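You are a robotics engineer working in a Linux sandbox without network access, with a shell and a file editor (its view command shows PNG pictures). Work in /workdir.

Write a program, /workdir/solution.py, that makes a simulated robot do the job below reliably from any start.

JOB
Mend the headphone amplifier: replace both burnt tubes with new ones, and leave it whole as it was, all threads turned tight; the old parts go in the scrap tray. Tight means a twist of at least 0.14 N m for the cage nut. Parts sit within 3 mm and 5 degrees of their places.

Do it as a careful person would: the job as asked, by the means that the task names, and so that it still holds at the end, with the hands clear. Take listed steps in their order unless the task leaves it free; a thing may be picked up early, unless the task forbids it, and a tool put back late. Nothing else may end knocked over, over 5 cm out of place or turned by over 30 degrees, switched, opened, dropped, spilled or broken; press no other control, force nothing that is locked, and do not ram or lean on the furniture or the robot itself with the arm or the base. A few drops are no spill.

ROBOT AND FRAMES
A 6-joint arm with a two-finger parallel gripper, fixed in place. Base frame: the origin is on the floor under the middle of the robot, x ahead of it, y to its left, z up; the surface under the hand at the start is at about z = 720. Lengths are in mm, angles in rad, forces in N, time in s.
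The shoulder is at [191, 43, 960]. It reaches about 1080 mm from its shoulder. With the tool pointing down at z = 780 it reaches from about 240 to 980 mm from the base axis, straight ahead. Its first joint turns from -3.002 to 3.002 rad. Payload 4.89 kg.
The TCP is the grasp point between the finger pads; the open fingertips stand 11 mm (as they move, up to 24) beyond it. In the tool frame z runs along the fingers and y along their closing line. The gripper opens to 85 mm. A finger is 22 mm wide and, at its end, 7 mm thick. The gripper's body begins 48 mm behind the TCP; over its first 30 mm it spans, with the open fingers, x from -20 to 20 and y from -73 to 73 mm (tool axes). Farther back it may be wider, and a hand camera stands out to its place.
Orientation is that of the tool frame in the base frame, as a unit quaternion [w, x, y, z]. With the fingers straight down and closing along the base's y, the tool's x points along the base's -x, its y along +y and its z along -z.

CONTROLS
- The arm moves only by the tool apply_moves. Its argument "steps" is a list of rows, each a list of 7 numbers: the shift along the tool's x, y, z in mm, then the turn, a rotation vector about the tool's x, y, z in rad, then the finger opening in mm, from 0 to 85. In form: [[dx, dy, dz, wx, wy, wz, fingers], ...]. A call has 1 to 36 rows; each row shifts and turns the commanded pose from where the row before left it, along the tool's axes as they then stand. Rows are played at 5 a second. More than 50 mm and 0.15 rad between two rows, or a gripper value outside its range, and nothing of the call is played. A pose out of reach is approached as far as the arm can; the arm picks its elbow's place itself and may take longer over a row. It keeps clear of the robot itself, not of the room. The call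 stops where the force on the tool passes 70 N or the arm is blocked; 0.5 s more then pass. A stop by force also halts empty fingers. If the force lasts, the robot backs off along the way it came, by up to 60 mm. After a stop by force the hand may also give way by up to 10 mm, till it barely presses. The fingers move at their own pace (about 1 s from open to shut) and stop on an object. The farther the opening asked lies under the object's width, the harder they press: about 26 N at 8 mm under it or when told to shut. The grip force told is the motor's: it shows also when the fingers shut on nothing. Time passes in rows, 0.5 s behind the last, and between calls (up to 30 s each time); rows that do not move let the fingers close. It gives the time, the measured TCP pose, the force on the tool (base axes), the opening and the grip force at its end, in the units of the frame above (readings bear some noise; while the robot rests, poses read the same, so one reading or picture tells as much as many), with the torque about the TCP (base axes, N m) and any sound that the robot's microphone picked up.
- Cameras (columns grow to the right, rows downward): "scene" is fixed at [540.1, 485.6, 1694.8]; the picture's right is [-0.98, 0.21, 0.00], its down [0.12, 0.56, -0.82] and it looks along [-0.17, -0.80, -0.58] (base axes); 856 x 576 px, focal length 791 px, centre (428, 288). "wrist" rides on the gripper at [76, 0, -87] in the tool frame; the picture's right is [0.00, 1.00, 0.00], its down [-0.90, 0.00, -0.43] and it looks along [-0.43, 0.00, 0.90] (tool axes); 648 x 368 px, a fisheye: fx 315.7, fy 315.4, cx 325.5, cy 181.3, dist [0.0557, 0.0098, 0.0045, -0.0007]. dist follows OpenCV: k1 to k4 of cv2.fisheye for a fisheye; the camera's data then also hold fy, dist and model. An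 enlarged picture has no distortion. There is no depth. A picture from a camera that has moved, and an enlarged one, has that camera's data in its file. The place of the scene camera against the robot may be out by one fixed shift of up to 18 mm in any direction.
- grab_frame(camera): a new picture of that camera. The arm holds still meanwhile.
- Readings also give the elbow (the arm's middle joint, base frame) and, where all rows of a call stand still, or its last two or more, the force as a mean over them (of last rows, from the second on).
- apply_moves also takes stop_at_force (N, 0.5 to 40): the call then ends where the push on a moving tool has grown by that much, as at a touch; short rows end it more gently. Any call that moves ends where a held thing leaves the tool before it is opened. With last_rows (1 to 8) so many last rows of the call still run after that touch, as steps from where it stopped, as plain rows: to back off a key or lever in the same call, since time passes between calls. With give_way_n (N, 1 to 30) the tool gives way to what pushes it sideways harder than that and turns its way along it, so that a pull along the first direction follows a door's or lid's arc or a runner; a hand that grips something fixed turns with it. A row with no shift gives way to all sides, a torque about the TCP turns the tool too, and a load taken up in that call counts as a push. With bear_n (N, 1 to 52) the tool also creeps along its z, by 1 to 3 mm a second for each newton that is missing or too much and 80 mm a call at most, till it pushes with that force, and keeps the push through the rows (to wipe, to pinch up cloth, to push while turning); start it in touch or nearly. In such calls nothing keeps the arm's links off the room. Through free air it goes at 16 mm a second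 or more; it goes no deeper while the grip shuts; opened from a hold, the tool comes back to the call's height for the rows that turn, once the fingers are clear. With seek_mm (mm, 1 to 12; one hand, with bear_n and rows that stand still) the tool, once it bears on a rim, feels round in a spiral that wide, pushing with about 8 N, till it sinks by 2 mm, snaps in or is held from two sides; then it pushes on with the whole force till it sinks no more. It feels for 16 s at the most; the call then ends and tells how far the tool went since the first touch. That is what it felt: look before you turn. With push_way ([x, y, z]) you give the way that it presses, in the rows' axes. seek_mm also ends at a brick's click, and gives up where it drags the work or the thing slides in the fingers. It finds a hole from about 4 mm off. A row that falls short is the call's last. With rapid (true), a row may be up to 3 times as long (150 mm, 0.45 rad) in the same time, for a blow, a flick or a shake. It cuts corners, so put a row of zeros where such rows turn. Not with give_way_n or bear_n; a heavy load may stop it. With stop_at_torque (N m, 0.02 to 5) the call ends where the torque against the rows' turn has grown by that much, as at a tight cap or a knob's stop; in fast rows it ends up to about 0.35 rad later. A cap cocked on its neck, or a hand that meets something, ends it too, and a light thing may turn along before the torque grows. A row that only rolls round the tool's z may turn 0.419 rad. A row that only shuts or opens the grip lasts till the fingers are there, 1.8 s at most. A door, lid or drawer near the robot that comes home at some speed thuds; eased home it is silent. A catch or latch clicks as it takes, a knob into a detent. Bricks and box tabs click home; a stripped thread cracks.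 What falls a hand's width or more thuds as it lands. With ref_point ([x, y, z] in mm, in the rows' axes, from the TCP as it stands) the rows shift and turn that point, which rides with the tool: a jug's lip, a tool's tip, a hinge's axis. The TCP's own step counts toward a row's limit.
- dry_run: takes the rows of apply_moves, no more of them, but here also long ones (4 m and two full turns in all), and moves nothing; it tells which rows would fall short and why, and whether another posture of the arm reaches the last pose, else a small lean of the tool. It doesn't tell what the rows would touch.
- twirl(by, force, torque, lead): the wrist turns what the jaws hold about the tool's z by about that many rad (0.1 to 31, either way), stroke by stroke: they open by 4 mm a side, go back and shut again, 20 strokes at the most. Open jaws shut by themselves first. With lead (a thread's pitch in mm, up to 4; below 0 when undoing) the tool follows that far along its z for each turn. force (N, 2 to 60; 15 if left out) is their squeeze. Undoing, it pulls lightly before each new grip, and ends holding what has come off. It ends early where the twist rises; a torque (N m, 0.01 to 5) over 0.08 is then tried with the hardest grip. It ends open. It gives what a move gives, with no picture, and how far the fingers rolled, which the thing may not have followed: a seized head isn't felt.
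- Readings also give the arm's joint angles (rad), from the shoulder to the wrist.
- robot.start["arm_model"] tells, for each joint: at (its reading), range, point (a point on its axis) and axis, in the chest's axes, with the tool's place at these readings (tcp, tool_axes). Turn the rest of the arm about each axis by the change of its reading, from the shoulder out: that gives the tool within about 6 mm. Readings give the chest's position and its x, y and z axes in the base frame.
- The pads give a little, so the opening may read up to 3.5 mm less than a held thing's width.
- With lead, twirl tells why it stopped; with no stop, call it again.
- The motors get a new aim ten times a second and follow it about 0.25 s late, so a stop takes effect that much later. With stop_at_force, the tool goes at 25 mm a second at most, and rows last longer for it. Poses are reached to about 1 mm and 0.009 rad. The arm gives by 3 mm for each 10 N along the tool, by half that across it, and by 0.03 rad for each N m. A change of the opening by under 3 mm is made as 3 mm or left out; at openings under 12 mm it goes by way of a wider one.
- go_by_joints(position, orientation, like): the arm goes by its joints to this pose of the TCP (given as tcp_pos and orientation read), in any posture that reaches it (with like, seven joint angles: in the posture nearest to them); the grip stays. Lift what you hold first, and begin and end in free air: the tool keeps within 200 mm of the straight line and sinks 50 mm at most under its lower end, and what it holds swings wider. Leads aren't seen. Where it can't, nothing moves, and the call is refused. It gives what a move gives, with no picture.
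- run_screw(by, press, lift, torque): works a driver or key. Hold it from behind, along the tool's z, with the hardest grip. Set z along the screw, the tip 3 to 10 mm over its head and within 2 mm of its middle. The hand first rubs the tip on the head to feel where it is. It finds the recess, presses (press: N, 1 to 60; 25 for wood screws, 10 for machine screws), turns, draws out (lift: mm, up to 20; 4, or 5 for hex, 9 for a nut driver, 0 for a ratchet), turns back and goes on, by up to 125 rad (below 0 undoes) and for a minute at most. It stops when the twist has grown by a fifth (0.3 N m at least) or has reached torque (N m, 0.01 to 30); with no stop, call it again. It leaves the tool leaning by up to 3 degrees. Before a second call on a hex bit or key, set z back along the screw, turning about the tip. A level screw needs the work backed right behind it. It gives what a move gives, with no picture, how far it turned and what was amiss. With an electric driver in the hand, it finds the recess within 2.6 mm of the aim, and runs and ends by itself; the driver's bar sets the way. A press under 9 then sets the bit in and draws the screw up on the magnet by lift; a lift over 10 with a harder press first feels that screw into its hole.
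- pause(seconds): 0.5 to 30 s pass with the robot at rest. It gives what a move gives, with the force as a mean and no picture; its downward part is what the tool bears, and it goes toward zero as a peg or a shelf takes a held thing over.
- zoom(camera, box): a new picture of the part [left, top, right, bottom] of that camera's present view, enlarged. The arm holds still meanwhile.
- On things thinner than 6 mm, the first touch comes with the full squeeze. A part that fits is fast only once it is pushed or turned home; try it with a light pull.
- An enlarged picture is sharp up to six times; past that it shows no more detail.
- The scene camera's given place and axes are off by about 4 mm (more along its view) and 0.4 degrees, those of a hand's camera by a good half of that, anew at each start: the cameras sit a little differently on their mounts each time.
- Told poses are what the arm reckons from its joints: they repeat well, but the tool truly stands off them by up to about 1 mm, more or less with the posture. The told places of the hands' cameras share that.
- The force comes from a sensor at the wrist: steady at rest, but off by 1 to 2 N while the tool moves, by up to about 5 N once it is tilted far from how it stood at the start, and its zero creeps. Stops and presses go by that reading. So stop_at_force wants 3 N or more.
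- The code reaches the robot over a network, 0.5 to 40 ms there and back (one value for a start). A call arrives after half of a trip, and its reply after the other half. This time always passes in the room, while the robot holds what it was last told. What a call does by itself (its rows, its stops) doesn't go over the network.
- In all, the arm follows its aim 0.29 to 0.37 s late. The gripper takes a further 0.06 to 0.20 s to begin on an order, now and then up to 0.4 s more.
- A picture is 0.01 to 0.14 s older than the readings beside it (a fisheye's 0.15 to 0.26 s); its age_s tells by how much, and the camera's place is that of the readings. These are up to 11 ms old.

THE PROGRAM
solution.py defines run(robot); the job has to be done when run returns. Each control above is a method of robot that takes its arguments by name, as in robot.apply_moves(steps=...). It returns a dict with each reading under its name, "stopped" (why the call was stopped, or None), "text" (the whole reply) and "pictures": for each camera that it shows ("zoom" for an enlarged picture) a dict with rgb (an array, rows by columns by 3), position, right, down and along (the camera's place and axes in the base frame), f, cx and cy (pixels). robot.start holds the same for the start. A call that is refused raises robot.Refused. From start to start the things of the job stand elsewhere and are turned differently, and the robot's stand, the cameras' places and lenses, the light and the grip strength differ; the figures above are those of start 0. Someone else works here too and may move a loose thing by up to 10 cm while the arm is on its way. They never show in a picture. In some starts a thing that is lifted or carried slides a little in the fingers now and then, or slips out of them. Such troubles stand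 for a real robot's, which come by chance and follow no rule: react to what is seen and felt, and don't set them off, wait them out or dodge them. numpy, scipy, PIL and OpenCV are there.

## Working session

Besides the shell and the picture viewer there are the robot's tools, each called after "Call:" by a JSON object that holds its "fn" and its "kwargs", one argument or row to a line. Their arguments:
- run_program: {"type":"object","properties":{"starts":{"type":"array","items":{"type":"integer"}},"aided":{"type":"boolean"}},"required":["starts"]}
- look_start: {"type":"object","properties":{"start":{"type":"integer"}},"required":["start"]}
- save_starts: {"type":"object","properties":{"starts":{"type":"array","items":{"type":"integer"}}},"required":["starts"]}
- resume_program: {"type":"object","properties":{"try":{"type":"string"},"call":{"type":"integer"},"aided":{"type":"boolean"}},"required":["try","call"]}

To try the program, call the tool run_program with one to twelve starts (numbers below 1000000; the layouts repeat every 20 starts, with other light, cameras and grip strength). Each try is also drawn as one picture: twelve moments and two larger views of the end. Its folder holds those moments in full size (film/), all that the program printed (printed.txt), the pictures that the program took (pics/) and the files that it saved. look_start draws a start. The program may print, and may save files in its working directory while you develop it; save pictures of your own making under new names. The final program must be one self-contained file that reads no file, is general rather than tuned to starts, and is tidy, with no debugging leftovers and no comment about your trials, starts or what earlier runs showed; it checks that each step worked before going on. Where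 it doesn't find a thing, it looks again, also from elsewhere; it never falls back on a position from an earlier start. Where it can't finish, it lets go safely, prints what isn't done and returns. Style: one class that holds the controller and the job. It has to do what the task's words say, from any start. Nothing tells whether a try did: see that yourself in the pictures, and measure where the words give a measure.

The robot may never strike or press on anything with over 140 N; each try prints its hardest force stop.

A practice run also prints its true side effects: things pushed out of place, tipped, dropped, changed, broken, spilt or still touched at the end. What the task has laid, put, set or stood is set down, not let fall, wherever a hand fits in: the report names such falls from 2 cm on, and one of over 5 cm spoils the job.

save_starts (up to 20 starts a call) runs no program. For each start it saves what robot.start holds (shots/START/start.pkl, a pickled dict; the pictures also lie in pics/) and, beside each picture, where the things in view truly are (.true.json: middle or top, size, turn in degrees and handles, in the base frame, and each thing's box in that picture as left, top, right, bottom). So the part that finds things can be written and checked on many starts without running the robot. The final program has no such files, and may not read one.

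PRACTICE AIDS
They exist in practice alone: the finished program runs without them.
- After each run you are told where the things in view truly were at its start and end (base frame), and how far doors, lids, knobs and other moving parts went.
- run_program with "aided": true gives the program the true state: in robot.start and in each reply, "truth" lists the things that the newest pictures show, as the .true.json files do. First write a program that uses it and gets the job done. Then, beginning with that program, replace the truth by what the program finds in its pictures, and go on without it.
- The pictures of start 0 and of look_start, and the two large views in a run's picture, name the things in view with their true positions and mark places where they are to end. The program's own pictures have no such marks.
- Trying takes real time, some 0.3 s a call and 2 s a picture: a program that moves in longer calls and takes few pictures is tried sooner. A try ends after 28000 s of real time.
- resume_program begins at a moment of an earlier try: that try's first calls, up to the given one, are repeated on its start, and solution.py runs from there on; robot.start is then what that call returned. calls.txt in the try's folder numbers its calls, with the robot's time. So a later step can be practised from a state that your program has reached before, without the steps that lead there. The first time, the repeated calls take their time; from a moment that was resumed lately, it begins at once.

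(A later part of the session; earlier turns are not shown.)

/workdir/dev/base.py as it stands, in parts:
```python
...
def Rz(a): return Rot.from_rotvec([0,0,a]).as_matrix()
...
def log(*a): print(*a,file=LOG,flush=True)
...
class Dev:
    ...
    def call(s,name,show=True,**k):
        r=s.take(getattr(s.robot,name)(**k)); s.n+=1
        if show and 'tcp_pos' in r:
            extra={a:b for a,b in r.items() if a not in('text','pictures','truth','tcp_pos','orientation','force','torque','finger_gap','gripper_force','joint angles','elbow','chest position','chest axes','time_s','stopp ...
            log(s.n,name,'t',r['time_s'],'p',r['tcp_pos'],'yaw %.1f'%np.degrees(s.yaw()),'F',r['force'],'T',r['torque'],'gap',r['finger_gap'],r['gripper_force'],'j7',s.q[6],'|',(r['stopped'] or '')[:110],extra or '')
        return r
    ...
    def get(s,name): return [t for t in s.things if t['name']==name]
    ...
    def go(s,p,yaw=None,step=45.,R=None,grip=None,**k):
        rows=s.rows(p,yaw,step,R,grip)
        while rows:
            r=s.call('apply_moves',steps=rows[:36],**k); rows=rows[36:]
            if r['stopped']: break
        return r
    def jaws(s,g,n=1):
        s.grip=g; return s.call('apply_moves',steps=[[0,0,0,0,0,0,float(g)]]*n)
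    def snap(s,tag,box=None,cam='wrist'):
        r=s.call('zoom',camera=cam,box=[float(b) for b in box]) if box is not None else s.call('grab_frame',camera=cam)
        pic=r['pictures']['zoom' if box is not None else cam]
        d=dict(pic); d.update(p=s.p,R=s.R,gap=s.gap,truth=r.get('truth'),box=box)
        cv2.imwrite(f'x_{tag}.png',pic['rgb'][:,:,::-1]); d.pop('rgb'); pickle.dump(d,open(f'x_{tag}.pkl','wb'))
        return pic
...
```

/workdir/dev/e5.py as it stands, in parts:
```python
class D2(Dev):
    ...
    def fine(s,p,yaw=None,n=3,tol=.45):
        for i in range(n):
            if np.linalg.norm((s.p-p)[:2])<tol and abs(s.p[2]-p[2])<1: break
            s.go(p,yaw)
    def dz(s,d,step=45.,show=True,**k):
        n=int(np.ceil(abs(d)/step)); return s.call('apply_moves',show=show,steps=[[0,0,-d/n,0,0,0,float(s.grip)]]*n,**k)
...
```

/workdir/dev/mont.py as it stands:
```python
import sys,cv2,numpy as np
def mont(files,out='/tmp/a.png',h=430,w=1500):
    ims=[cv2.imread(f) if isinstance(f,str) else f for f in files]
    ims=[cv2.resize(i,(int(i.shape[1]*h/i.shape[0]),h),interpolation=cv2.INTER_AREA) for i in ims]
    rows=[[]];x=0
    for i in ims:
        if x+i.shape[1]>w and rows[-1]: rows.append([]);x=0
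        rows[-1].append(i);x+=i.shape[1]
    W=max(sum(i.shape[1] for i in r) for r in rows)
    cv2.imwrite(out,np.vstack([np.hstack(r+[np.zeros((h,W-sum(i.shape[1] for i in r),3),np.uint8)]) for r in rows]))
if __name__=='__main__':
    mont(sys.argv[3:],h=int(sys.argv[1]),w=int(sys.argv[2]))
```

```bash
tail -92 /tmp/l | grep -v -E "T cage nut \[(5|6)[0-9.]*, [-0-9.]*, 727" | awk '!seen[$0]++' | sed -n '4,75p' | cut -c1-150
```

```text
370  [673.8, -56.1, 938.7] yaw 15.9 F [-0.5, -0.2, 0.1] T [0.02, -0.06, 0.01] gap 20.4 31.8 j7 -0.588 |  
371  [673.6, -56.3, 938.9] yaw 149.6 F [-0.5, -0.2, -0.1] T [0.02, -0.06, 0.0] gap 20.4 31.7 j7 -2.923 |  
372  [672.4, -55.8, 922.4] yaw 149.5 F [0.0, -0.6, 0.0] T [0.07, 0.02, 0.01] gap 20.4 31.8 j7 -2.922 |  
373  [672.4, -56.0, 913.1] yaw 149.5 F [-0.3, -0.8, 0.8] T [0.07, -0.03, -0.01] gap 20.4 31.4 j7 -2.922 | stopped in row 6: FORCE
   T cage nut [672.0, -56.0, 891.0] 127.0 0 [883.0, 898.0]
374  [672.4, -55.8, 912.0] yaw 173.7 F [-0.5, -0.2, 2.7] T [0.0, 0.01, 0.03] gap 20.4 31.9 j7 2.941 |  {'mf': [-0.8, -0.32, 3.21]}
   T cage nut [672.0, -56.0, 890.0] 151.0 0 [882.0, 897.0]
375  [672.4, -55.8, 912.0] yaw 173.8 F [0.1, -0.2, -2.6] T [0.0, 0.02, -0.02] gap 20.4 31.7 j7 2.939 |  {'mf': [0.09, -0.26, -2.17]}
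376  [672.4, -55.8, 912.0] yaw 173.8 F [-0.6, -0.1, -0.1] T [0.03, -0.01, -0.01] gap 20.4 31.9 j7 2.939 |  
377  [672.3, -55.9, 910.3] yaw 174.4 F [-0.6, -0.9, 0.2] T [0.02, -0.05, 0.0] gap 22.0 31.6 j7 2.929 |  {'mf': [-0.66, -1.08, 0.1]}
   T cage nut [672.0, -56.0, 889.0] 176.0 0 [881.0, 897.0]
378  [672.4, -55.8, 909.3] yaw 174.4 F [-0.6, -0.9, 3.0] T [0.06, 0.0, 0.04] gap 20.4 31.8 j7 2.929 |  {'mf': [-0.81, -1.3, 2.56]}
   T cage nut [672.0, -56.0, 888.0] -163.0 0 [881.0, 896.0]
379  [672.2, -55.9, 908.1] yaw 174.5 F [-0.7, -1.2, 2.6] T [0.08, 0.0, 0.03] gap 22.0 31.8 j7 2.927 |  {'mf': [-0.74, -1.04, 2.97]}
   T cage nut [672.0, -56.0, 887.0] -138.0 0 [880.0, 895.0]
380  [672.1, -55.8, 906.3] yaw 174.2 F [-0.6, -0.9, 2.8] T [0.06, 0.0, 0.02] gap 20.4 32.0 j7 2.93 |  {'mf': [-0.7, -0.92, 2.71]}
   T cage nut [672.0, -56.0, 886.0] -118.0 0 [879.0, 894.0]
381  [671.9, -55.7, 905.9] yaw 150.0 F [-0.6, -1.7, 0.6] T [0.05, 0.04, 0.02] gap 22.0 32.1 j7 -2.929 |  {'mf': [-0.58, -0.96, 0.17]}
382  [672.0, -55.8, 904.9] yaw 179.9 F [0.1, -0.4, 0.2] T [0.0, 0.01, -0.02] gap 22.0 31.5 j7 2.833 |  
   T cage nut [672.0, -56.0, 885.0] -88.0 0 [878.0, 893.0]
383  [672.2, -55.8, 906.9] yaw 150.3 F [-1.2, -1.3, 2.3] T [0.24, -0.05, 0.02] gap 21.2 32.0 j7 -2.932 |  {'mf': [-0.36, -1.25, 0.43]}
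384  [672.4, -55.9, 906.4] yaw 11.4 F [-0.4, -0.8, 1.2] T [0.07, -0.03, -0.06] gap 20.4 31.8 j7 -0.51 | stopped in row 17: the torque grew by the amou
   T cage nut [672.0, -56.0, 885.0] 126.0 0 [877.0, 892.0]
385  [672.4, -55.9, 906.4] yaw 7.2 F [-0.6, -1.4, 0.2] T [0.04, -0.01, 0.03] gap 20.4 31.7 j7 -0.436 |  {'mf': [-0.36, -1.06, 0.35]}
386  [672.4, -56.0, 906.4] yaw 2.7 F [-0.6, -1.2, 0.6] T [0.13, -0.09, 0.02] gap 20.4 31.6 j7 -0.36 |  {'mf': [-0.51, -0.97, 0.5]}
387  [672.4, -56.0, 906.4] yaw -1.9 F [0.1, -0.2, 0.1] T [0.04, -0.07, 0.08] gap 20.4 32.8 j7 -0.276 |  {'mf': [-0.37, -1.03, 0.18]}
388  [672.4, -56.0, 906.4] yaw -6.5 F [-0.6, -1.4, 0.5] T [0.19, -0.04, 0.09] gap 20.4 31.2 j7 -0.197 |  {'mf': [-0.45, -0.92, 0.14]}
389  [672.4, -56.1, 906.4] yaw -10.8 F [-0.5, -0.9, 0.1] T [-0.1, 0.02, 0.14] gap 20.4 32.3 j7 -0.124 |  {'mf': [-0.45, -0.79, -0.01]}
390  [672.4, -56.1, 906.4] yaw -15.3 F [-1.0, -1.7, 0.1] T [0.14, -0.06, 0.16] gap 20.4 31.9 j7 -0.045 |  {'mf': [-0.27, -0.94, 0.45]}
391  [672.4, -56.1, 906.3] yaw -19.9 F [-1.1, -1.3, 0.7] T [0.0, 0.0, 0.23] gap 20.4 31.6 j7 0.037 |  {'mf': [-0.27, -1.12, 0.19]}
392  [672.4, -56.1, 906.3] yaw -24.4 F [0.2, -0.7, -0.2] T [0.17, -0.12, 0.22] gap 20.8 31.9 j7 0.113 |  {'mf': [-0.49, -0.9, -0.02]}
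393  [672.4, -56.2, 906.3] yaw -29.1 F [0.3, -1.1, 0.3] T [0.0, 0.04, 0.3] gap 20.8 31.7 j7 0.195 |  {'mf': [-0.38, -1.15, 0.22]}
394  [672.4, -56.2, 906.3] yaw -33.7 F [-0.5, -0.9, 0.2] T [-0.03, -0.01, 0.31] gap 21.2 31.3 j7 0.276 |  {'mf': [-0.58, -0.74, 0.38]}
395  [672.4, -56.2, 906.2] yaw -38.3 F [-0.4, -0.3, 0.2] T [0.15, -0.2, 0.19] gap 21.6 32.2 j7 0.358 |  {'mf': [-0.61, -0.75, 0.51]}
396  [672.4, -56.2, 906.2] yaw -42.8 F [-0.2, -0.3, 0.3] T [0.04, -0.1, 0.2] gap 22.0 32.5 j7 0.435 |  {'mf': [-0.55, -0.81, 0.35]}
397  [672.4, -56.2, 906.2] yaw -43.3 F [-0.4, -0.5, 0.0] T [0.07, -0.03, 0.01] gap 35.6 0.1 j7 0.443 |  {'mf': [-0.43, -0.68, 0.22]}
398  [672.1, -55.9, 956.1] yaw -43.3 F [-0.6, -0.5, -0.3] T [0.07, -0.05, -0.01] gap 35.6 0.0 j7 0.443 |  
   T cage nut [672.0, -56.0, 885.0] 87.0 0 [877.0, 892.0]
400  [560.9, 16.0, 956.2] yaw 16.0 F [-0.2, -1.0, -0.3] T [0.13, -0.02, 0.01] gap 35.6 0.0 j7 -0.517 |  
401  [560.4, 15.9, 808.2] yaw 15.7 F [-0.4, -0.6, 0.5] T [0.08, -0.05, 0.01] gap 35.6 0.0 j7 -0.513 |  
403  [560.6, 15.7, 763.6] yaw 15.9 F [-0.4, -1.1, 0.5] T [0.13, -0.03, 0.02] gap 35.6 0.1 j7 -0.518 |  
404  [560.6, 15.9, 748.6] yaw 15.9 F [-0.7, -0.7, 0.0] T [0.09, -0.08, 0.01] gap 35.6 0.2 j7 -0.518 |  
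405  [560.8, 15.9, 748.3] yaw 15.9 F [-1.1, -0.8, 0.6] T [0.11, -0.13, 0.02] gap 22.0 32.0 j7 -0.518 |  {'mf': [-0.79, -0.68, 0.52]}
406  [560.0, 15.2, 939.9] yaw 15.9 F [-0.4, -0.7, -0.1] T [0.09, -0.04, 0.0] gap 22.0 31.5 j7 -0.518 |  
407  [620.6, 133.7, 939.3] yaw 15.7 F [-1.0, -0.6, 0.4] T [0.08, -0.13, 0.01] gap 22.0 31.7 j7 -0.276 |  
408  [620.7, 133.8, 939.8] yaw 167.3 F [-0.5, -0.5, -0.1] T [0.07, -0.05, 0.01] gap 22.0 31.7 j7 -2.92 |  
409  [620.0, 135.3, 922.2] yaw 167.3 F [-1.0, -0.9, 0.8] T [0.13, -0.13, 0.02] gap 22.0 31.9 j7 -2.918 |  
410  [620.0, 135.2, 922.4] yaw 167.3 F [-0.5, -0.6, 0.8] T [0.09, -0.06, 0.02] gap 22.0 31.4 j7 -2.918 |  
411  [619.7, 134.1, 921.2] yaw 167.3 F [-0.3, 0.1, 0.1] T [-0.01, -0.03, 0.01] gap 22.0 31.9 j7 -2.92 |  
412  [620.1, 135.2, 922.3] yaw 167.3 F [-0.5, -0.9, 0.1] T [0.12, -0.06, 0.0] gap 22.0 31.9 j7 -2.922 |  
413  [619.9, 135.2, 911.9] yaw 167.3 F [0.0, -0.5, 1.0] T [0.04, 0.02, 0.0] gap 22.0 31.8 j7 -2.92 | stopped in row 7: FORCE
   T cage nut [619.0, 135.0, 891.0] 121.0 0 [883.0, 898.0]
414  [619.8, 135.0, 910.7] yaw -168.5 F [-1.6, -0.3, 5.8] T [0.02, -0.05, 0.01] gap 22.0 31.8 j7 2.943 |  {'mf': [-1.09, -0.58, 4.51]}
   T cage nut [619.0, 135.0, 890.0] 145.0 0 [882.0, 897.0]
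415  [619.8, 135.1, 910.8] yaw -168.3 F [-0.1, -0.8, -2.4] T [0.1, -0.05, -0.01] gap 22.0 32.1 j7 2.937 |  {'mf': [0.15, -0.67, -1.76]}
416  [619.8, 135.1, 910.7] yaw -168.2 F [-1.2, -0.8, 2.7] T [0.12, -0.04, -0.01] gap 22.0 31.6 j7 2.937 |  
417  [619.5, 135.4, 908.8] yaw -167.9 F [-0.3, -1.1, 0.1] T [0.07, -0.05, -0.01] gap 20.4 32.3 j7 2.932 |  {'mf': [-0.39, -1.04, 0.15]}
   T cage nut [619.0, 135.0, 889.0] 170.0 0 [881.0, 896.0]
418  [619.3, 135.3, 907.8] yaw -167.9 F [-0.7, -0.7, 2.6] T [0.11, -0.07, 0.03] gap 22.0 31.4 j7 2.932 |  {'mf': [-0.62, -0.6, 2.76]}
   T cage nut [619.0, 135.0, 888.0] -166.0 0 [881.0, 896.0]
419  [619.5, 135.4, 906.5] yaw -167.6 F [-1.0, -0.8, 3.2] T [0.07, -0.04, 0.03] gap 20.4 31.5 j7 2.927 |  {'mf': [-0.68, -0.69, 2.95]}
   T cage nut [619.0, 135.0, 887.0] -144.0 0 [880.0, 895.0]
420  [619.6, 135.3, 904.9] yaw -167.7 F [0.1, -0.5, 0.0] T [0.07, -0.04, -0.01] gap 22.0 32.2 j7 2.927 |  {'mf': [0.04, -0.86, 0.48]}
   T cage nut [619.0, 135.0, 886.0] -120.0 0 [879.0, 894.0]
421 twirl [619.4, 135.4, 904.6] yaw -103.9 F [-0.7, -0.6, -0.5] T [0.09, -0.08, 0.0] gap 32.4 0.0 j7 1.812 | the twist at the wrist rose to the torque
mf: [-0.65, -0.57, -0.26]
gripper_force: 0.0
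strokes: 5
stopped: the twist at the wrist rose to the torque asked for
422  [619.4, 135.4, 904.6] yaw -103.9 F [-0.9, -0.8, -0.2] T [0.12, -0.11, 0.0] gap 36.4 0.1 j7 1.812 |  {'mf': [-0.7, -0.6, -0.23]}
423  [619.3, 135.4, 954.7] yaw -103.9 F [-0.4, -0.6, -0.7] T [0.08, -0.03, -0.01] gap 36.4 0.1 j7 1.812 |  
   T cage nut [619.0, 135.0, 885.0] 98.0 0 [877.0, 892.0]
```

```bash
cd /workdir
grep -v "   T" /tmp/l | grep -B5 -A1 "snap" | sed 's/ T \[[^]]*\]//; s/j7.*|//' | cut -c1-130 | sed -n '1,8p;17,24p'; for s in 19 39 59 79; do grep -B1 snap runs/007_start$s/log.txt | sed 's/.*F \(\[[^]]*\]\).*/\1/' | tr '\n' ' '; echo; done; cd runs; python3 ../dev/mont.py 290 1750 007_start39/x_{nutin0,capin0,capon0,cappark0,nutpark0,cagetop,cageinz,cageinz2,cagepark,retinz,retpark,burnton0,burntin0,tray1,newon0,newin0,newin20,newseat0,empty,open}.png 007_start39/x_{cagein,cagehigh}.png
```

```text
241  [654.2, 9.1, 831.7] yaw -74.4 F [-1.8, 0.0, 7.9] gap 28.8 32.4   
242  [654.2, 9.1, 831.7] yaw -74.4 F [-2.4, -0.1, 10.0] gap 28.8 32.0   
243  [654.3, 9.1, 831.6] yaw -74.4 F [-3.0, 0.3, 12.2] gap 28.8 31.5   
244  [654.3, 9.1, 831.6] yaw -74.4 F [-3.7, 0.4, 14.7] gap 28.8 31.5   
245  [654.3, 9.1, 831.5] yaw -74.4 F [-4.0, 0.5, 16.9] gap 28.8 31.9   
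246  [654.1, 9.6, 830.5] yaw -74.5 F [-6.4, 3.3, 18.4] gap 28.8 31.6   {'heard': 'snap'}
247  [654.1, 9.6, 830.5] yaw -74.3 F [-5.4, 2.0, 18.0] gap 28.8 31.7   
--
311  [664.2, -27.9, 879.4] yaw -74.3 F [-0.1, -0.6, 1.5] gap 16.0 31.7  stopped in row 10: FORCE
312  [664.2, -28.0, 879.3] yaw -74.3 F [-0.3, 0.0, 3.1] gap 16.0 31.6   
313  [664.2, -28.0, 879.2] yaw -74.3 F [-0.9, -0.2, 5.1] gap 16.0 31.4   
314  [664.3, -28.0, 879.2] yaw -74.3 F [-1.2, -0.4, 7.4] gap 16.0 32.0   
315  [664.5, -28.1, 879.1] yaw -74.3 F [-1.4, -0.3, 9.6] gap 16.0 31.9   
316  [664.1, -28.3, 878.2] yaw -74.3 F [-3.3, -0.4, 9.7] gap 16.0 32.3   {'heard': 'snap'}
317  [664.1, -28.3, 878.2] yaw -74.3 F [-3.5, -2.1, 12.0] gap 16.0 32.2   
--
[-3.0, 0.3, 17.2] [-4.4, 0.9, 17.4] -- [-3.2, 0.5, 17.2] [-5.0, 0.8, 18.0] -- [-1.1, 0.7, 9.8] [-2.8, 1.4, 10.1] -- [-1.3, -0.2, 9.9] [-1.2, -0.5, 10.3] 
[-4.0, 0.5, 16.9] [-6.4, 3.3, 18.4] -- [-3.3, 0.3, 17.0] [-6.1, 0.3, 17.2] -- [-1.4, -0.3, 9.6] [-3.3, -0.4, 9.7] -- [-2.2, -0.5, 10.4] [-3.6, 0.2, 10.6] 
[-3.1, 0.6, 17.3] [-5.4, 1.5, 16.7] -- [-3.6, 0.5, 17.2] [-7.1, 1.2, 19.1] -- [-1.0, -0.1, 9.7] [-2.2, 1.0, 10.1] -- [-1.3, -0.2, 10.3] [-3.2, -0.5, 10.9] 
[-4.0, 0.4, 16.6] [-4.4, 1.7, 16.7] -- [-3.8, 0.1, 16.9] [-4.2, 0.1, 16.6] -- [-1.5, 0.4, 9.3] [-2.0, 0.4, 9.4] -- [-2.1, -0.4, 9.3] [-3.8, -0.5, 10.0] 
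```

View /tmp/a.png

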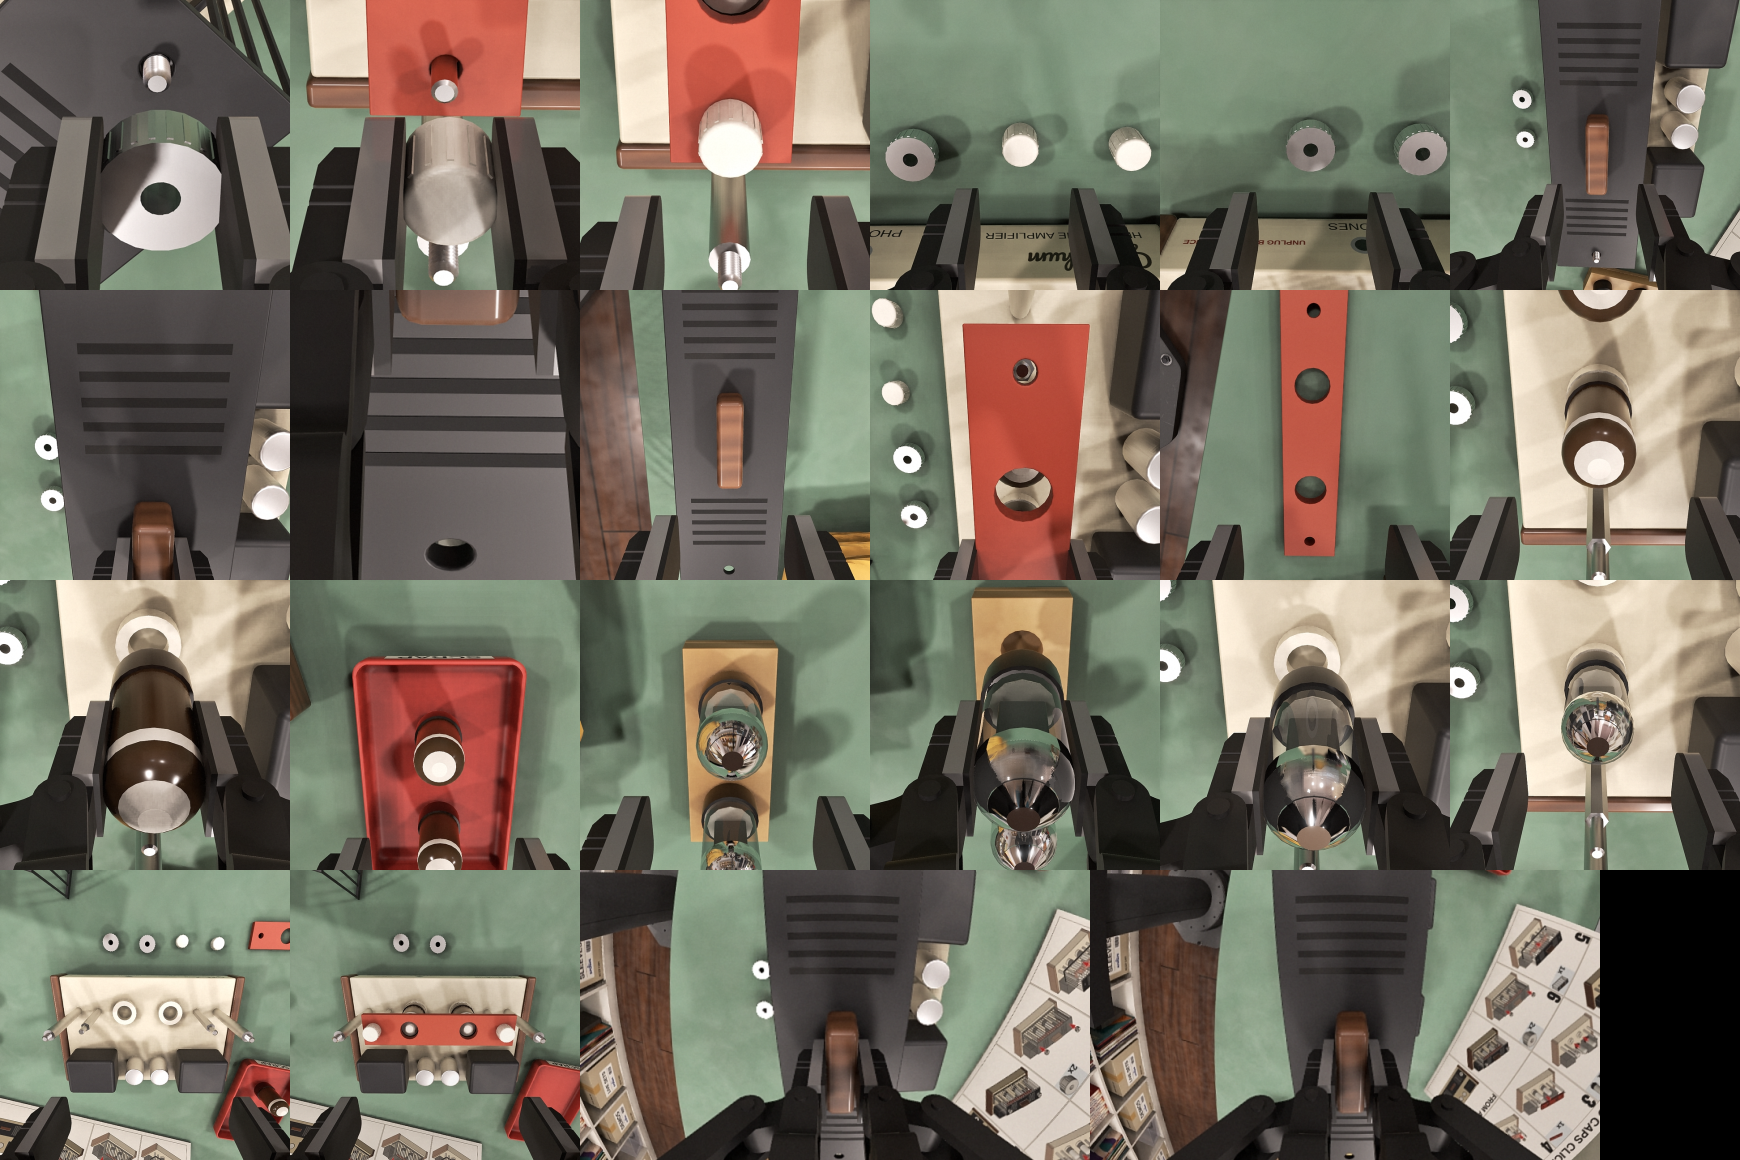

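```bash
cd /workdir
sed -n '1,/^def run/p' dev/e5.py | head -n -1 > dev/d2.py; cat > dev/e6.py <<'EOF'
def run(robot):
    d=D2(robot)
    seen={}
    def watch(tag):
        for t in d.things:
            if t['name'] in('headphone amplifier','tube stand','scrap tray','amplifier leaflet') and 'centre' in t:
                o=seen.get(t['name'])
                if o is not None and np.linalg.norm(np.array(o)-t['centre'])>2: log('MOVED',tag,t['name'],o,t['centre'],t['yaw'],d.last.get('time_s'))
                seen[t['name']]=t['centre']
    watch('start')
    cage=np.array(d.get('tube cage')[0]['centre']); az=np.arctan2(cage[1],cage[0])
    d.go(Rz(az)@[600,0,1230],az,step=50); d.snap('over'); watch('over')
    d.go([cage[0],cage[1],960]); d.snap('amp'); watch('amp')
    d.go([cage[0],cage[1],1000]); 
    for rep in range(4):
        ts=sorted([t for t in d.get('new tube') if t['tilt']<5 and t['centre'][2]>760],key=lambda t:np.hypot(*t['centre'][:2]))
        if not ts: break
        t=ts[0]; P=np.array([*t['centre'][:2],0]); a=np.arctan2(P[1],P[0])
        if np.hypot(P[0]-60,P[1])>900: break
        d.go([*(P[:2]*.95),max(d.p[2],900)],a,grip=48); d.go(P+[0,0,870]); d.snap(f'h{rep}'); watch('hover')
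        t=min(d.get('new tube'),key=lambda t:np.linalg.norm(np.array(t['centre'])-P)); P=np.array([*t['centre'][:2],0]); d.go(P+[0,0,870]); d.fine(P+[0,0,870],n=1)
        d.dz(793-d.p[2],step=20,stop_at_force=6); d.jaws(0); p0=d.p.copy(); lost=False
        def rel(tag):
            t=min(d.get('new tube'),key=lambda t:np.linalg.norm(np.array(t['centre'])-d.p+[0,0,23])); log('REL',rep,tag,d.last['time_s'],np.round(d.R.T@(t['centre']-d.p),0),t['tilt'],d.gap,d.last['stopped'],d.last.get('heard')); watch(tag)
        rel('grip')
        for k,Q in enumerate((P+[0,0,815],P+[0,0,870],P*.85+[0,0,870],P*.75+[0,0,870],P*.75+[0,0,810],P*.85+[0,0,870],P+[0,0,870],P+[0,0,815])):
            r=d.go(Q); rel(k)
            if r['stopped'] or d.gap<20: lost=True; log(r['text']); break
        if lost:
            d.call('pause',seconds=2); d.snap(f'lost{rep}'); d.tr('new'); d.jaws(48); d.dz(900-d.p[2]); d.snap(f'lostb{rep}'); continue
        d.snap(f'in{rep}',[215,130,435,350])
        d.fine(p0+[0,0,15],n=2); d.dz(-18,step=3,stop_at_force=4); d.jaws(48); d.dz(870-d.p[2]); d.tr('new')
    tr=[t for t in d.things if t['name']=='scrap tray']
    d.go([d.p[0]*.8,d.p[1]*.8,1050]);d.go(Rz(az)@[600,0,1230],az,step=50); d.snap('over2'); watch('over2')
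EOF
cat dev/base.py dev/d2.py dev/e6.py > solution.py
```

```text
(no output)
```

Call:
{"fn": "run_program", "kwargs": {
  "starts": [1,5,6,8,9,10,12,13,14,15],
  "aided": true
}}

```text
start 1: the program ran to its end; ended at 49 s after 42 calls; force stops 2, the hardest at 79 N; side effects: none; picture: runs/008_start1/film.png
truly, at the start (base frame, mm): headphone amplifier middle [393.0, 425.0, 802.0], turned -37.0 degrees; tube retainer middle [373.0, 398.0, 848.0], turned -37.0 degrees; tube cage middle [373.0, 398.0, 833.0], turned -37.0 degrees; new tube middle [622.0, 384.0, 770.0], turned -41.0 degrees; new tube middle [665.0, 434.0, 770.0], turned -41.0 degrees; cage nut middle [294.0, 458.0, 885.0], turned -37.0 degrees; cage nut middle [452.0, 338.0, 885.0], turned -37.0 degrees; burnt tube middle [347.0, 418.0, 807.0], turned -37.0 degrees; burnt tube middle [398.0, 379.0, 807.0], turned -37.0 degrees; scrap tray top [294.0, 865.0, 724.0], turned -20.0 degrees
truly, at the end (base frame, mm): headphone amplifier middle [391.0, 424.0, 802.0], turned -39.0 degrees; tube cage middle [370.0, 398.0, 833.0], turned -39.0 degrees; new tube middle [455.0, 197.0, 735.0], turned 104.0 degrees; new tube middle [559.0, 272.0, 735.0], turned 68.0 degrees; cage nut middle [292.0, 459.0, 885.0], turned -39.0 degrees; cage nut middle [447.0, 336.0, 885.0], turned -41.0 degrees; burnt tube middle [345.0, 418.0, 807.0], turned -39.0 degrees; burnt tube middle [394.0, 378.0, 807.0], turned -39.0 degrees; scrap tray top [294.0, 865.0, 724.0], turned -20.0 degrees

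start 5: the program ran to its end; ended at 109 s after 90 calls; force stops 0; side effects: none; picture: runs/008_start5/film.png
truly, at the start (base frame, mm): headphone amplifier middle [500.0, -544.0, 802.0], turned -101.0 degrees; tube retainer middle [467.0, -537.0, 848.0], turned -101.0 degrees; tube cage middle [467.0, -537.0, 833.0], turned -101.0 degrees; new tube middle [340.0, -781.0, 770.0], turned -131.0 degrees; new tube middle [390.0, -825.0, 770.0], turned -131.0 degrees; retainer cap middle [479.0, -469.0, 860.0], turned -101.0 degrees; cage nut middle [485.0, -440.0, 885.0], turned -101.0 degrees; cage nut middle [449.0, -635.0, 885.0], turned -101.0 degrees; burnt tube middle [472.0, -506.0, 807.0], turned -101.0 degrees; burnt tube middle [461.0, -569.0, 807.0], turned -101.0 degrees; scrap tray top [778.0, -381.0, 724.0], turned -137.0 degrees
truly, at the end (base frame, mm): headphone amplifier middle [500.0, -544.0, 802.0], turned -101.0 degrees; tube retainer middle [467.0, -537.0, 848.0], turned -101.0 degrees; tube cage middle [467.0, -537.0, 833.0], turned -101.0 degrees; new tube middle [341.0, -782.0, 770.0], turned -131.0 degrees; new tube middle [391.0, -825.0, 770.0], turned -131.0 degrees; retainer cap middle [479.0, -469.0, 860.0], turned -101.0 degrees; cage nut middle [485.0, -440.0, 885.0], turned -101.0 degrees; cage nut middle [449.0, -635.0, 885.0], turned -101.0 degrees; burnt tube middle [472.0, -506.0, 807.0], turned -101.0 degrees; burnt tube middle [461.0, -569.0, 807.0], turned -101.0 degrees; scrap tray top [778.0, -381.0, 724.0], turned -137.0 degrees

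start 6: the program ran to its end; ended at 107 s after 92 calls; force stops 0; side effects: none; picture: runs/008_start6/film.png
truly, at the start (base frame, mm): headphone amplifier middle [613.0, 39.0, 802.0], turned -125.0 degrees; tube retainer middle [585.0, 59.0, 848.0], turned -125.0 degrees; tube cage middle [585.0, 59.0, 833.0], turned -125.0 degrees; new tube middle [761.0, -257.0, 770.0], turned -96.0 degrees; new tube middle [826.0, -264.0, 770.0], turned -96.0 degrees; cage nut middle [641.0, 140.0, 885.0], turned -125.0 degrees; cage nut middle [528.0, -23.0, 885.0], turned -125.0 degrees; burnt tube middle [603.0, 85.0, 807.0], turned -125.0 degrees; burnt tube middle [566.0, 32.0, 807.0], turned -125.0 degrees; scrap tray top [825.0, 329.0, 724.0], turned -66.0 degrees
truly, at the end (base frame, mm): headphone amplifier middle [613.0, 39.0, 802.0], turned -125.0 degrees; tube retainer middle [585.0, 59.0, 848.0], turned -125.0 degrees; tube cage middle [585.0, 59.0, 833.0], turned -125.0 degrees; new tube middle [762.0, -257.0, 770.0], turned -98.0 degrees; new tube middle [827.0, -264.0, 770.0], turned -95.0 degrees; cage nut middle [641.0, 140.0, 885.0], turned -125.0 degrees; cage nut middle [528.0, -23.0, 885.0], turned -125.0 degrees; burnt tube middle [603.0, 85.0, 807.0], turned -125.0 degrees; burnt tube middle [566.0, 32.0, 807.0], turned -125.0 degrees; scrap tray top [825.0, 329.0, 724.0], turned -66.0 degrees

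start 8: the program ran to its end; ended at 50 s after 42 calls; force stops 2, the hardest at 70 N; side effects: none; picture: runs/008_start8/film.png
truly, at the start (base frame, mm): headphone amplifier middle [646.0, -102.0, 802.0], turned -87.0 degrees; tube retainer middle [612.0, -103.0, 848.0], turned -87.0 degrees; tube cage middle [612.0, -103.0, 833.0], turned -87.0 degrees; new tube middle [791.0, -301.0, 770.0], turned -86.0 degrees; new tube middle [857.0, -297.0, 770.0], turned -86.0 degrees; cage nut middle [607.0, -4.0, 885.0], turned -87.0 degrees; cage nut middle [617.0, -202.0, 885.0], turned -87.0 degrees; burnt tube middle [611.0, -71.0, 807.0], turned -87.0 degrees; burnt tube middle [614.0, -135.0, 807.0], turned -87.0 degrees; scrap tray top [887.0, 286.0, 724.0], turned -111.0 degrees
truly, at the end (base frame, mm): headphone amplifier middle [631.0, -87.0, 802.0], turned -96.0 degrees; tube cage middle [597.0, -84.0, 833.0], turned -96.0 degrees; new tube middle [585.0, -322.0, 735.0], turned 5.0 degrees; new tube middle [644.0, -275.0, 735.0], turned 97.0 degrees; cage nut middle [608.0, 15.0, 885.0], turned -96.0 degrees; cage nut middle [587.0, -182.0, 885.0], turned -94.0 degrees; scrap tray top [887.0, 286.0, 724.0], turned -111.0 degrees

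start 9: the program ran to its end; ended at 102 s after 86 calls; force stops 0; side effects: none; picture: runs/008_start9/film.png
truly, at the start (base frame, mm): headphone amplifier middle [655.0, 285.0, 802.0], turned -27.0 degrees; tube cage middle [640.0, 255.0, 833.0], turned -27.0 degrees; new tube middle [697.0, 38.0, 770.0], turned -92.0 degrees; new tube middle [763.0, 35.0, 770.0], turned -92.0 degrees; cage nut middle [552.0, 300.0, 885.0], turned -27.0 degrees; cage nut middle [728.0, 210.0, 885.0], turned -27.0 degrees; burnt tube middle [612.0, 269.0, 807.0], turned -27.0 degrees; burnt tube middle [669.0, 240.0, 807.0], turned -27.0 degrees; scrap tray top [788.0, 604.0, 724.0], turned -112.0 degrees
truly, at the end (base frame, mm): headphone amplifier middle [655.0, 285.0, 802.0], turned -27.0 degrees; tube cage middle [640.0, 255.0, 833.0], turned -27.0 degrees; new tube middle [697.0, 39.0, 770.0], turned -92.0 degrees; new tube middle [763.0, 35.0, 770.0], turned -92.0 degrees; cage nut middle [552.0, 300.0, 885.0], turned -27.0 degrees; cage nut middle [728.0, 210.0, 885.0], turned -27.0 degrees; burnt tube middle [612.0, 269.0, 807.0], turned -27.0 degrees; burnt tube middle [669.0, 240.0, 807.0], turned -27.0 degrees; scrap tray top [788.0, 604.0, 724.0], turned -112.0 degrees

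start 10: the program ran to its end; ended at 101 s after 88 calls; force stops 0; side effects: none; picture: runs/008_start10/film.png
truly, at the start (base frame, mm): headphone amplifier middle [508.0, 599.0, 802.0], turned -41.0 degrees; tube retainer middle [486.0, 573.0, 848.0], turned -41.0 degrees; tube cage middle [486.0, 573.0, 833.0], turned -41.0 degrees; new tube middle [712.0, 411.0, 770.0], turned -35.0 degrees; new tube middle [750.0, 465.0, 770.0], turned -35.0 degrees; cage nut middle [411.0, 638.0, 885.0], turned -41.0 degrees; cage nut middle [561.0, 508.0, 885.0], turned -41.0 degrees; burnt tube middle [461.0, 594.0, 807.0], turned -41.0 degrees; burnt tube middle [510.0, 552.0, 807.0], turned -41.0 degrees; scrap tray top [338.0, 896.0, 724.0], turned -54.0 degrees
truly, at the end (base frame, mm): headphone amplifier middle [508.0, 599.0, 802.0], turned -41.0 degrees; tube retainer middle [486.0, 573.0, 848.0], turned -41.0 degrees; tube cage middle [486.0, 573.0, 833.0], turned -41.0 degrees; new tube middle [711.0, 414.0, 770.0], turned -33.0 degrees; new tube middle [750.0, 467.0, 770.0], turned -36.0 degrees; cage nut middle [411.0, 638.0, 885.0], turned -41.0 degrees; cage nut middle [561.0, 508.0, 885.0], turned -41.0 degrees; burnt tube middle [461.0, 594.0, 807.0], turned -41.0 degrees; burnt tube middle [510.0, 552.0, 807.0], turned -41.0 degrees; scrap tray top [338.0, 896.0, 724.0], turned -54.0 degrees

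start 12: the program ran to its end; ended at 48 s after 41 calls; force stops 2, the hardest at 70 N; side effects: none; picture: runs/008_start12/film.png
truly, at the start (base frame, mm): headphone amplifier middle [455.0, 381.0, 802.0], turned -47.0 degrees; tube cage middle [430.0, 358.0, 833.0], turned -47.0 degrees; new tube middle [645.0, 422.0, 770.0], turned -40.0 degrees; new tube middle [688.0, 472.0, 770.0], turned -40.0 degrees; cage nut middle [362.0, 430.0, 885.0], turned -47.0 degrees; cage nut middle [498.0, 286.0, 885.0], turned -47.0 degrees; scrap tray top [292.0, 856.0, 724.0], turned -31.0 degrees
truly, at the end (base frame, mm): headphone amplifier middle [437.0, 355.0, 802.0], turned -61.0 degrees; tube cage middle [407.0, 339.0, 833.0], turned -61.0 degrees; new tube middle [484.0, 316.0, 830.0], turned -58.0 degrees; new tube middle [565.0, 476.0, 735.0], turned -53.0 degrees; cage nut middle [359.0, 425.0, 885.0], turned -61.0 degrees; cage nut middle [455.0, 252.0, 885.0], turned -61.0 degrees; scrap tray top [292.0, 856.0, 724.0], turned -31.0 degrees

start 13: the program ran to its end; ended at 100 s after 86 calls; force stops 0; side effects: none; picture: runs/008_start13/film.png
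truly, at the start (base frame, mm): headphone amplifier middle [459.0, -408.0, 802.0], turned -168.0 degrees; tube retainer middle [452.0, -375.0, 848.0], turned -168.0 degrees; tube cage middle [452.0, -375.0, 833.0], turned -168.0 degrees; new tube middle [344.0, -721.0, 770.0], turned -128.0 degrees; new tube middle [396.0, -761.0, 770.0], turned -128.0 degrees; cage nut middle [548.0, -353.0, 885.0], turned -168.0 degrees; cage nut middle [355.0, -396.0, 885.0], turned -168.0 degrees; burnt tube middle [483.0, -368.0, 807.0], turned -168.0 degrees; burnt tube middle [420.0, -382.0, 807.0], turned -168.0 degrees; scrap tray top [773.0, -327.0, 724.0], turned -134.0 degrees; folded tour t-shirt middle [170.0, -793.0, 772.0], turned -135.0 degrees; folded tour t-shirt middle [168.0, -789.0, 751.0], turned -134.0 degrees
truly, at the end (base frame, mm): headphone amplifier middle [459.0, -408.0, 802.0], turned -168.0 degrees; tube retainer middle [452.0, -375.0, 848.0], turned -168.0 degrees; tube cage middle [452.0, -375.0, 833.0], turned -168.0 degrees; new tube middle [344.0, -719.0, 770.0], turned -128.0 degrees; new tube middle [395.0, -760.0, 770.0], turned -129.0 degrees; cage nut middle [548.0, -353.0, 885.0], turned -168.0 degrees; cage nut middle [355.0, -396.0, 885.0], turned -168.0 degrees; burnt tube middle [483.0, -368.0, 807.0], turned -168.0 degrees; burnt tube middle [420.0, -382.0, 807.0], turned -168.0 degrees; scrap tray top [773.0, -327.0, 724.0], turned -134.0 degrees

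start 14: the program ran to its end; ended at 103 s after 90 calls; force stops 0; side effects: none; picture: runs/008_start14/film.png
truly, at the start (base frame, mm): headphone amplifier middle [509.0, 474.0, 802.0], turned -74.0 degrees; tube retainer middle [477.0, 464.0, 848.0], turned -74.0 degrees; tube cage middle [477.0, 464.0, 833.0], turned -74.0 degrees; new tube middle [691.0, 310.0, 770.0], turned -47.0 degrees; new tube middle [740.0, 355.0, 770.0], turned -47.0 degrees; cage nut middle [449.0, 559.0, 885.0], turned -74.0 degrees; cage nut middle [504.0, 369.0, 885.0], turned -74.0 degrees; burnt tube middle [468.0, 495.0, 807.0], turned -74.0 degrees; burnt tube middle [486.0, 433.0, 807.0], turned -74.0 degrees; scrap tray top [299.0, 734.0, 724.0], turned -73.0 degrees
truly, at the end (base frame, mm): headphone amplifier middle [509.0, 474.0, 802.0], turned -74.0 degrees; tube retainer middle [477.0, 464.0, 848.0], turned -74.0 degrees; tube cage middle [477.0, 464.0, 833.0], turned -74.0 degrees; new tube middle [690.0, 313.0, 770.0], turned -42.0 degrees; new tube middle [739.0, 355.0, 770.0], turned -49.0 degrees; cage nut middle [449.0, 559.0, 885.0], turned -74.0 degrees; cage nut middle [504.0, 369.0, 885.0], turned -74.0 degrees; burnt tube middle [468.0, 495.0, 807.0], turned -74.0 degrees; burnt tube middle [486.0, 433.0, 807.0], turned -74.0 degrees; scrap tray top [299.0, 734.0, 724.0], turned -73.0 degrees

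start 15: the program ran to its end; ended at 104 s after 91 calls; force stops 0; side effects: none; picture: runs/008_start15/film.png
truly, at the start (base frame, mm): headphone amplifier middle [452.0, 557.0, 802.0], turned -22.0 degrees; tube retainer middle [439.0, 526.0, 848.0], turned -22.0 degrees; tube cage middle [439.0, 526.0, 833.0], turned -22.0 degrees; new tube middle [654.0, 427.0, 770.0], turned -54.0 degrees; new tube middle [707.0, 466.0, 770.0], turned -54.0 degrees; cage nut middle [347.0, 563.0, 885.0], turned -22.0 degrees; cage nut middle [530.0, 488.0, 885.0], turned -22.0 degrees; burnt tube middle [409.0, 538.0, 807.0], turned -22.0 degrees; burnt tube middle [468.0, 514.0, 807.0], turned -22.0 degrees; scrap tray top [302.0, 865.0, 724.0], turned -56.0 degrees
truly, at the end (base frame, mm): headphone amplifier middle [452.0, 557.0, 802.0], turned -22.0 degrees; tube cage middle [439.0, 526.0, 833.0], turned -22.0 degrees; new tube middle [654.0, 428.0, 770.0], turned -48.0 degrees; new tube middle [707.0, 466.0, 770.0], turned -54.0 degrees; cage nut middle [347.0, 563.0, 885.0], turned -22.0 degrees; cage nut middle [530.0, 488.0, 885.0], turned -22.0 degrees; burnt tube middle [409.0, 538.0, 807.0], turned -22.0 degrees; burnt tube middle [468.0, 514.0, 807.0], turned -22.0 degrees; scrap tray top [302.0, 865.0, 724.0], turned -56.0 degrees
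```

```bash
cd /workdir; grep MOVED runs/008*/log.txt; python3 - <<'EOF'
import glob,re,numpy as np
for f in sorted(glob.glob('/workdir/runs/008*/log.txt')):
    prev=None
    for l in open(f):
        m=re.match(r'REL (\d) (\S+) (\S+) \[(.*)\] (\d+) (.*)',l)
        if not m: continue
        v=np.array(list(map(float,m[4].split()))+[float(m[5])])
        if m[2]!='grip' and (np.abs(v-prev).max()>1.5 or 'None None' not in l): print(f.split('/')[3],prev,l.strip()[:200])
        prev=v
EOF
```

```text
runs/008_start1/log.txt:MOVED hover headphone amplifier [393.0, 425.0, 802.0] [391.0, 424.0, 802.0] -39.0 None
runs/008_start12/log.txt:MOVED 3 headphone amplifier [455.0, 381.0, 802.0] [437.0, 355.0, 802.0] -61.0 19.3
runs/008_start8/log.txt:MOVED 3 headphone amplifier [646.0, -102.0, 802.0] [630.0, -92.0, 802.0] -96.0 18.5
runs/008_start8/log.txt:MOVED hover headphone amplifier [630.0, -91.0, 802.0] [631.0, -87.0, 802.0] -96.0 None
008_start1 [ 0.  0. 23.  0.] REL 0 4 19.7 [ 0.  1. 24.] 4 28.9 stopped in row 2: the force on the tool passed its limit at 75 N (the readings are from after the stop); the commanded pose is now the measured one None
008_start1 [ 1.  0. 23.  0.] REL 1 4 40.0 [ 1.  0. 23.] 4 28.9 stopped in row 2: the force on the tool passed its limit at 79 N (the readings are from after the stop); the commanded pose is now the measured one None
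008_start10 [-1.  1. 24.  0.] REL 0 1 18.3 [-1.  1. 27.] 0 28.5 None None
008_start10 [-1.  1. 27.  0.] REL 0 5 22.8 [-0.  1. 31.] 0 28.5 None None
008_start10 [-1.  0. 23.  1.] REL 2 0 62.0 [-1.  0. 32.] 1 28.5 None None
008_start12 [-0.  0. 24.  0.] REL 0 2 18.2 [-5.  0. 23.] 40 28.7 None None
008_start12 [-5.  0. 23. 40.] REL 0 3 19.3 [-5. -0. 23.] 44 28.7 None None
008_start12 [-5. -0. 23. 44.] REL 0 4 20.4 [-6. -0. 14.] 95 28.4 stopped in row 2: the force on the tool passed its limit at 70 N (the readings are from after the stop); the commanded pose is now the measured one None
008_start12 [-0.  0. 23.  0.] REL 1 3 38.5 [-1. -0. 23.] 8 28.7 None None
008_start12 [-1. -0. 23.  8.] REL 1 4 39.6 [-2. -0. 12.] 0 28.4 stopped in row 2: the force on the tool passed its limit at 70 N (the readings are from after the stop); the commanded pose is now the measured one None
008_start15 [ 0. -0. 23.  0.] REL 1 0 40.0 [ 0. -0. 27.] 0 28.8 None None
008_start15 [ 0. -0. 27.  0.] REL 1 1 41.0 [ 1. -0. 32.] 1 28.3 None None
008_start15 [ 0.  0. 23.  0.] REL 2 2 65.1 [ 0. -0. 26.] 0 28.3 None None
008_start8 [ 0. -0. 24.  0.] REL 0 4 19.5 [ 0.  0. 24.] 0 28.9 stopped in row 2: the force on the tool passed its limit at 70 N (the readings are from after the stop); the commanded pose is now the measured one None
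008_start8 [ 1.  1. 23.  0.] REL 1 4 40.2 [ 1.  0. 23.] 2 28.9 None None
008_start8 [ 1.  0. 23.  2.] REL 1 5 41.1 [ 1.  0. 23.] 2 28.9 stopped in row 2: the force on the tool passed its limit at 70 N (the readings are from after the stop); the commanded pose is now the measured one None
```

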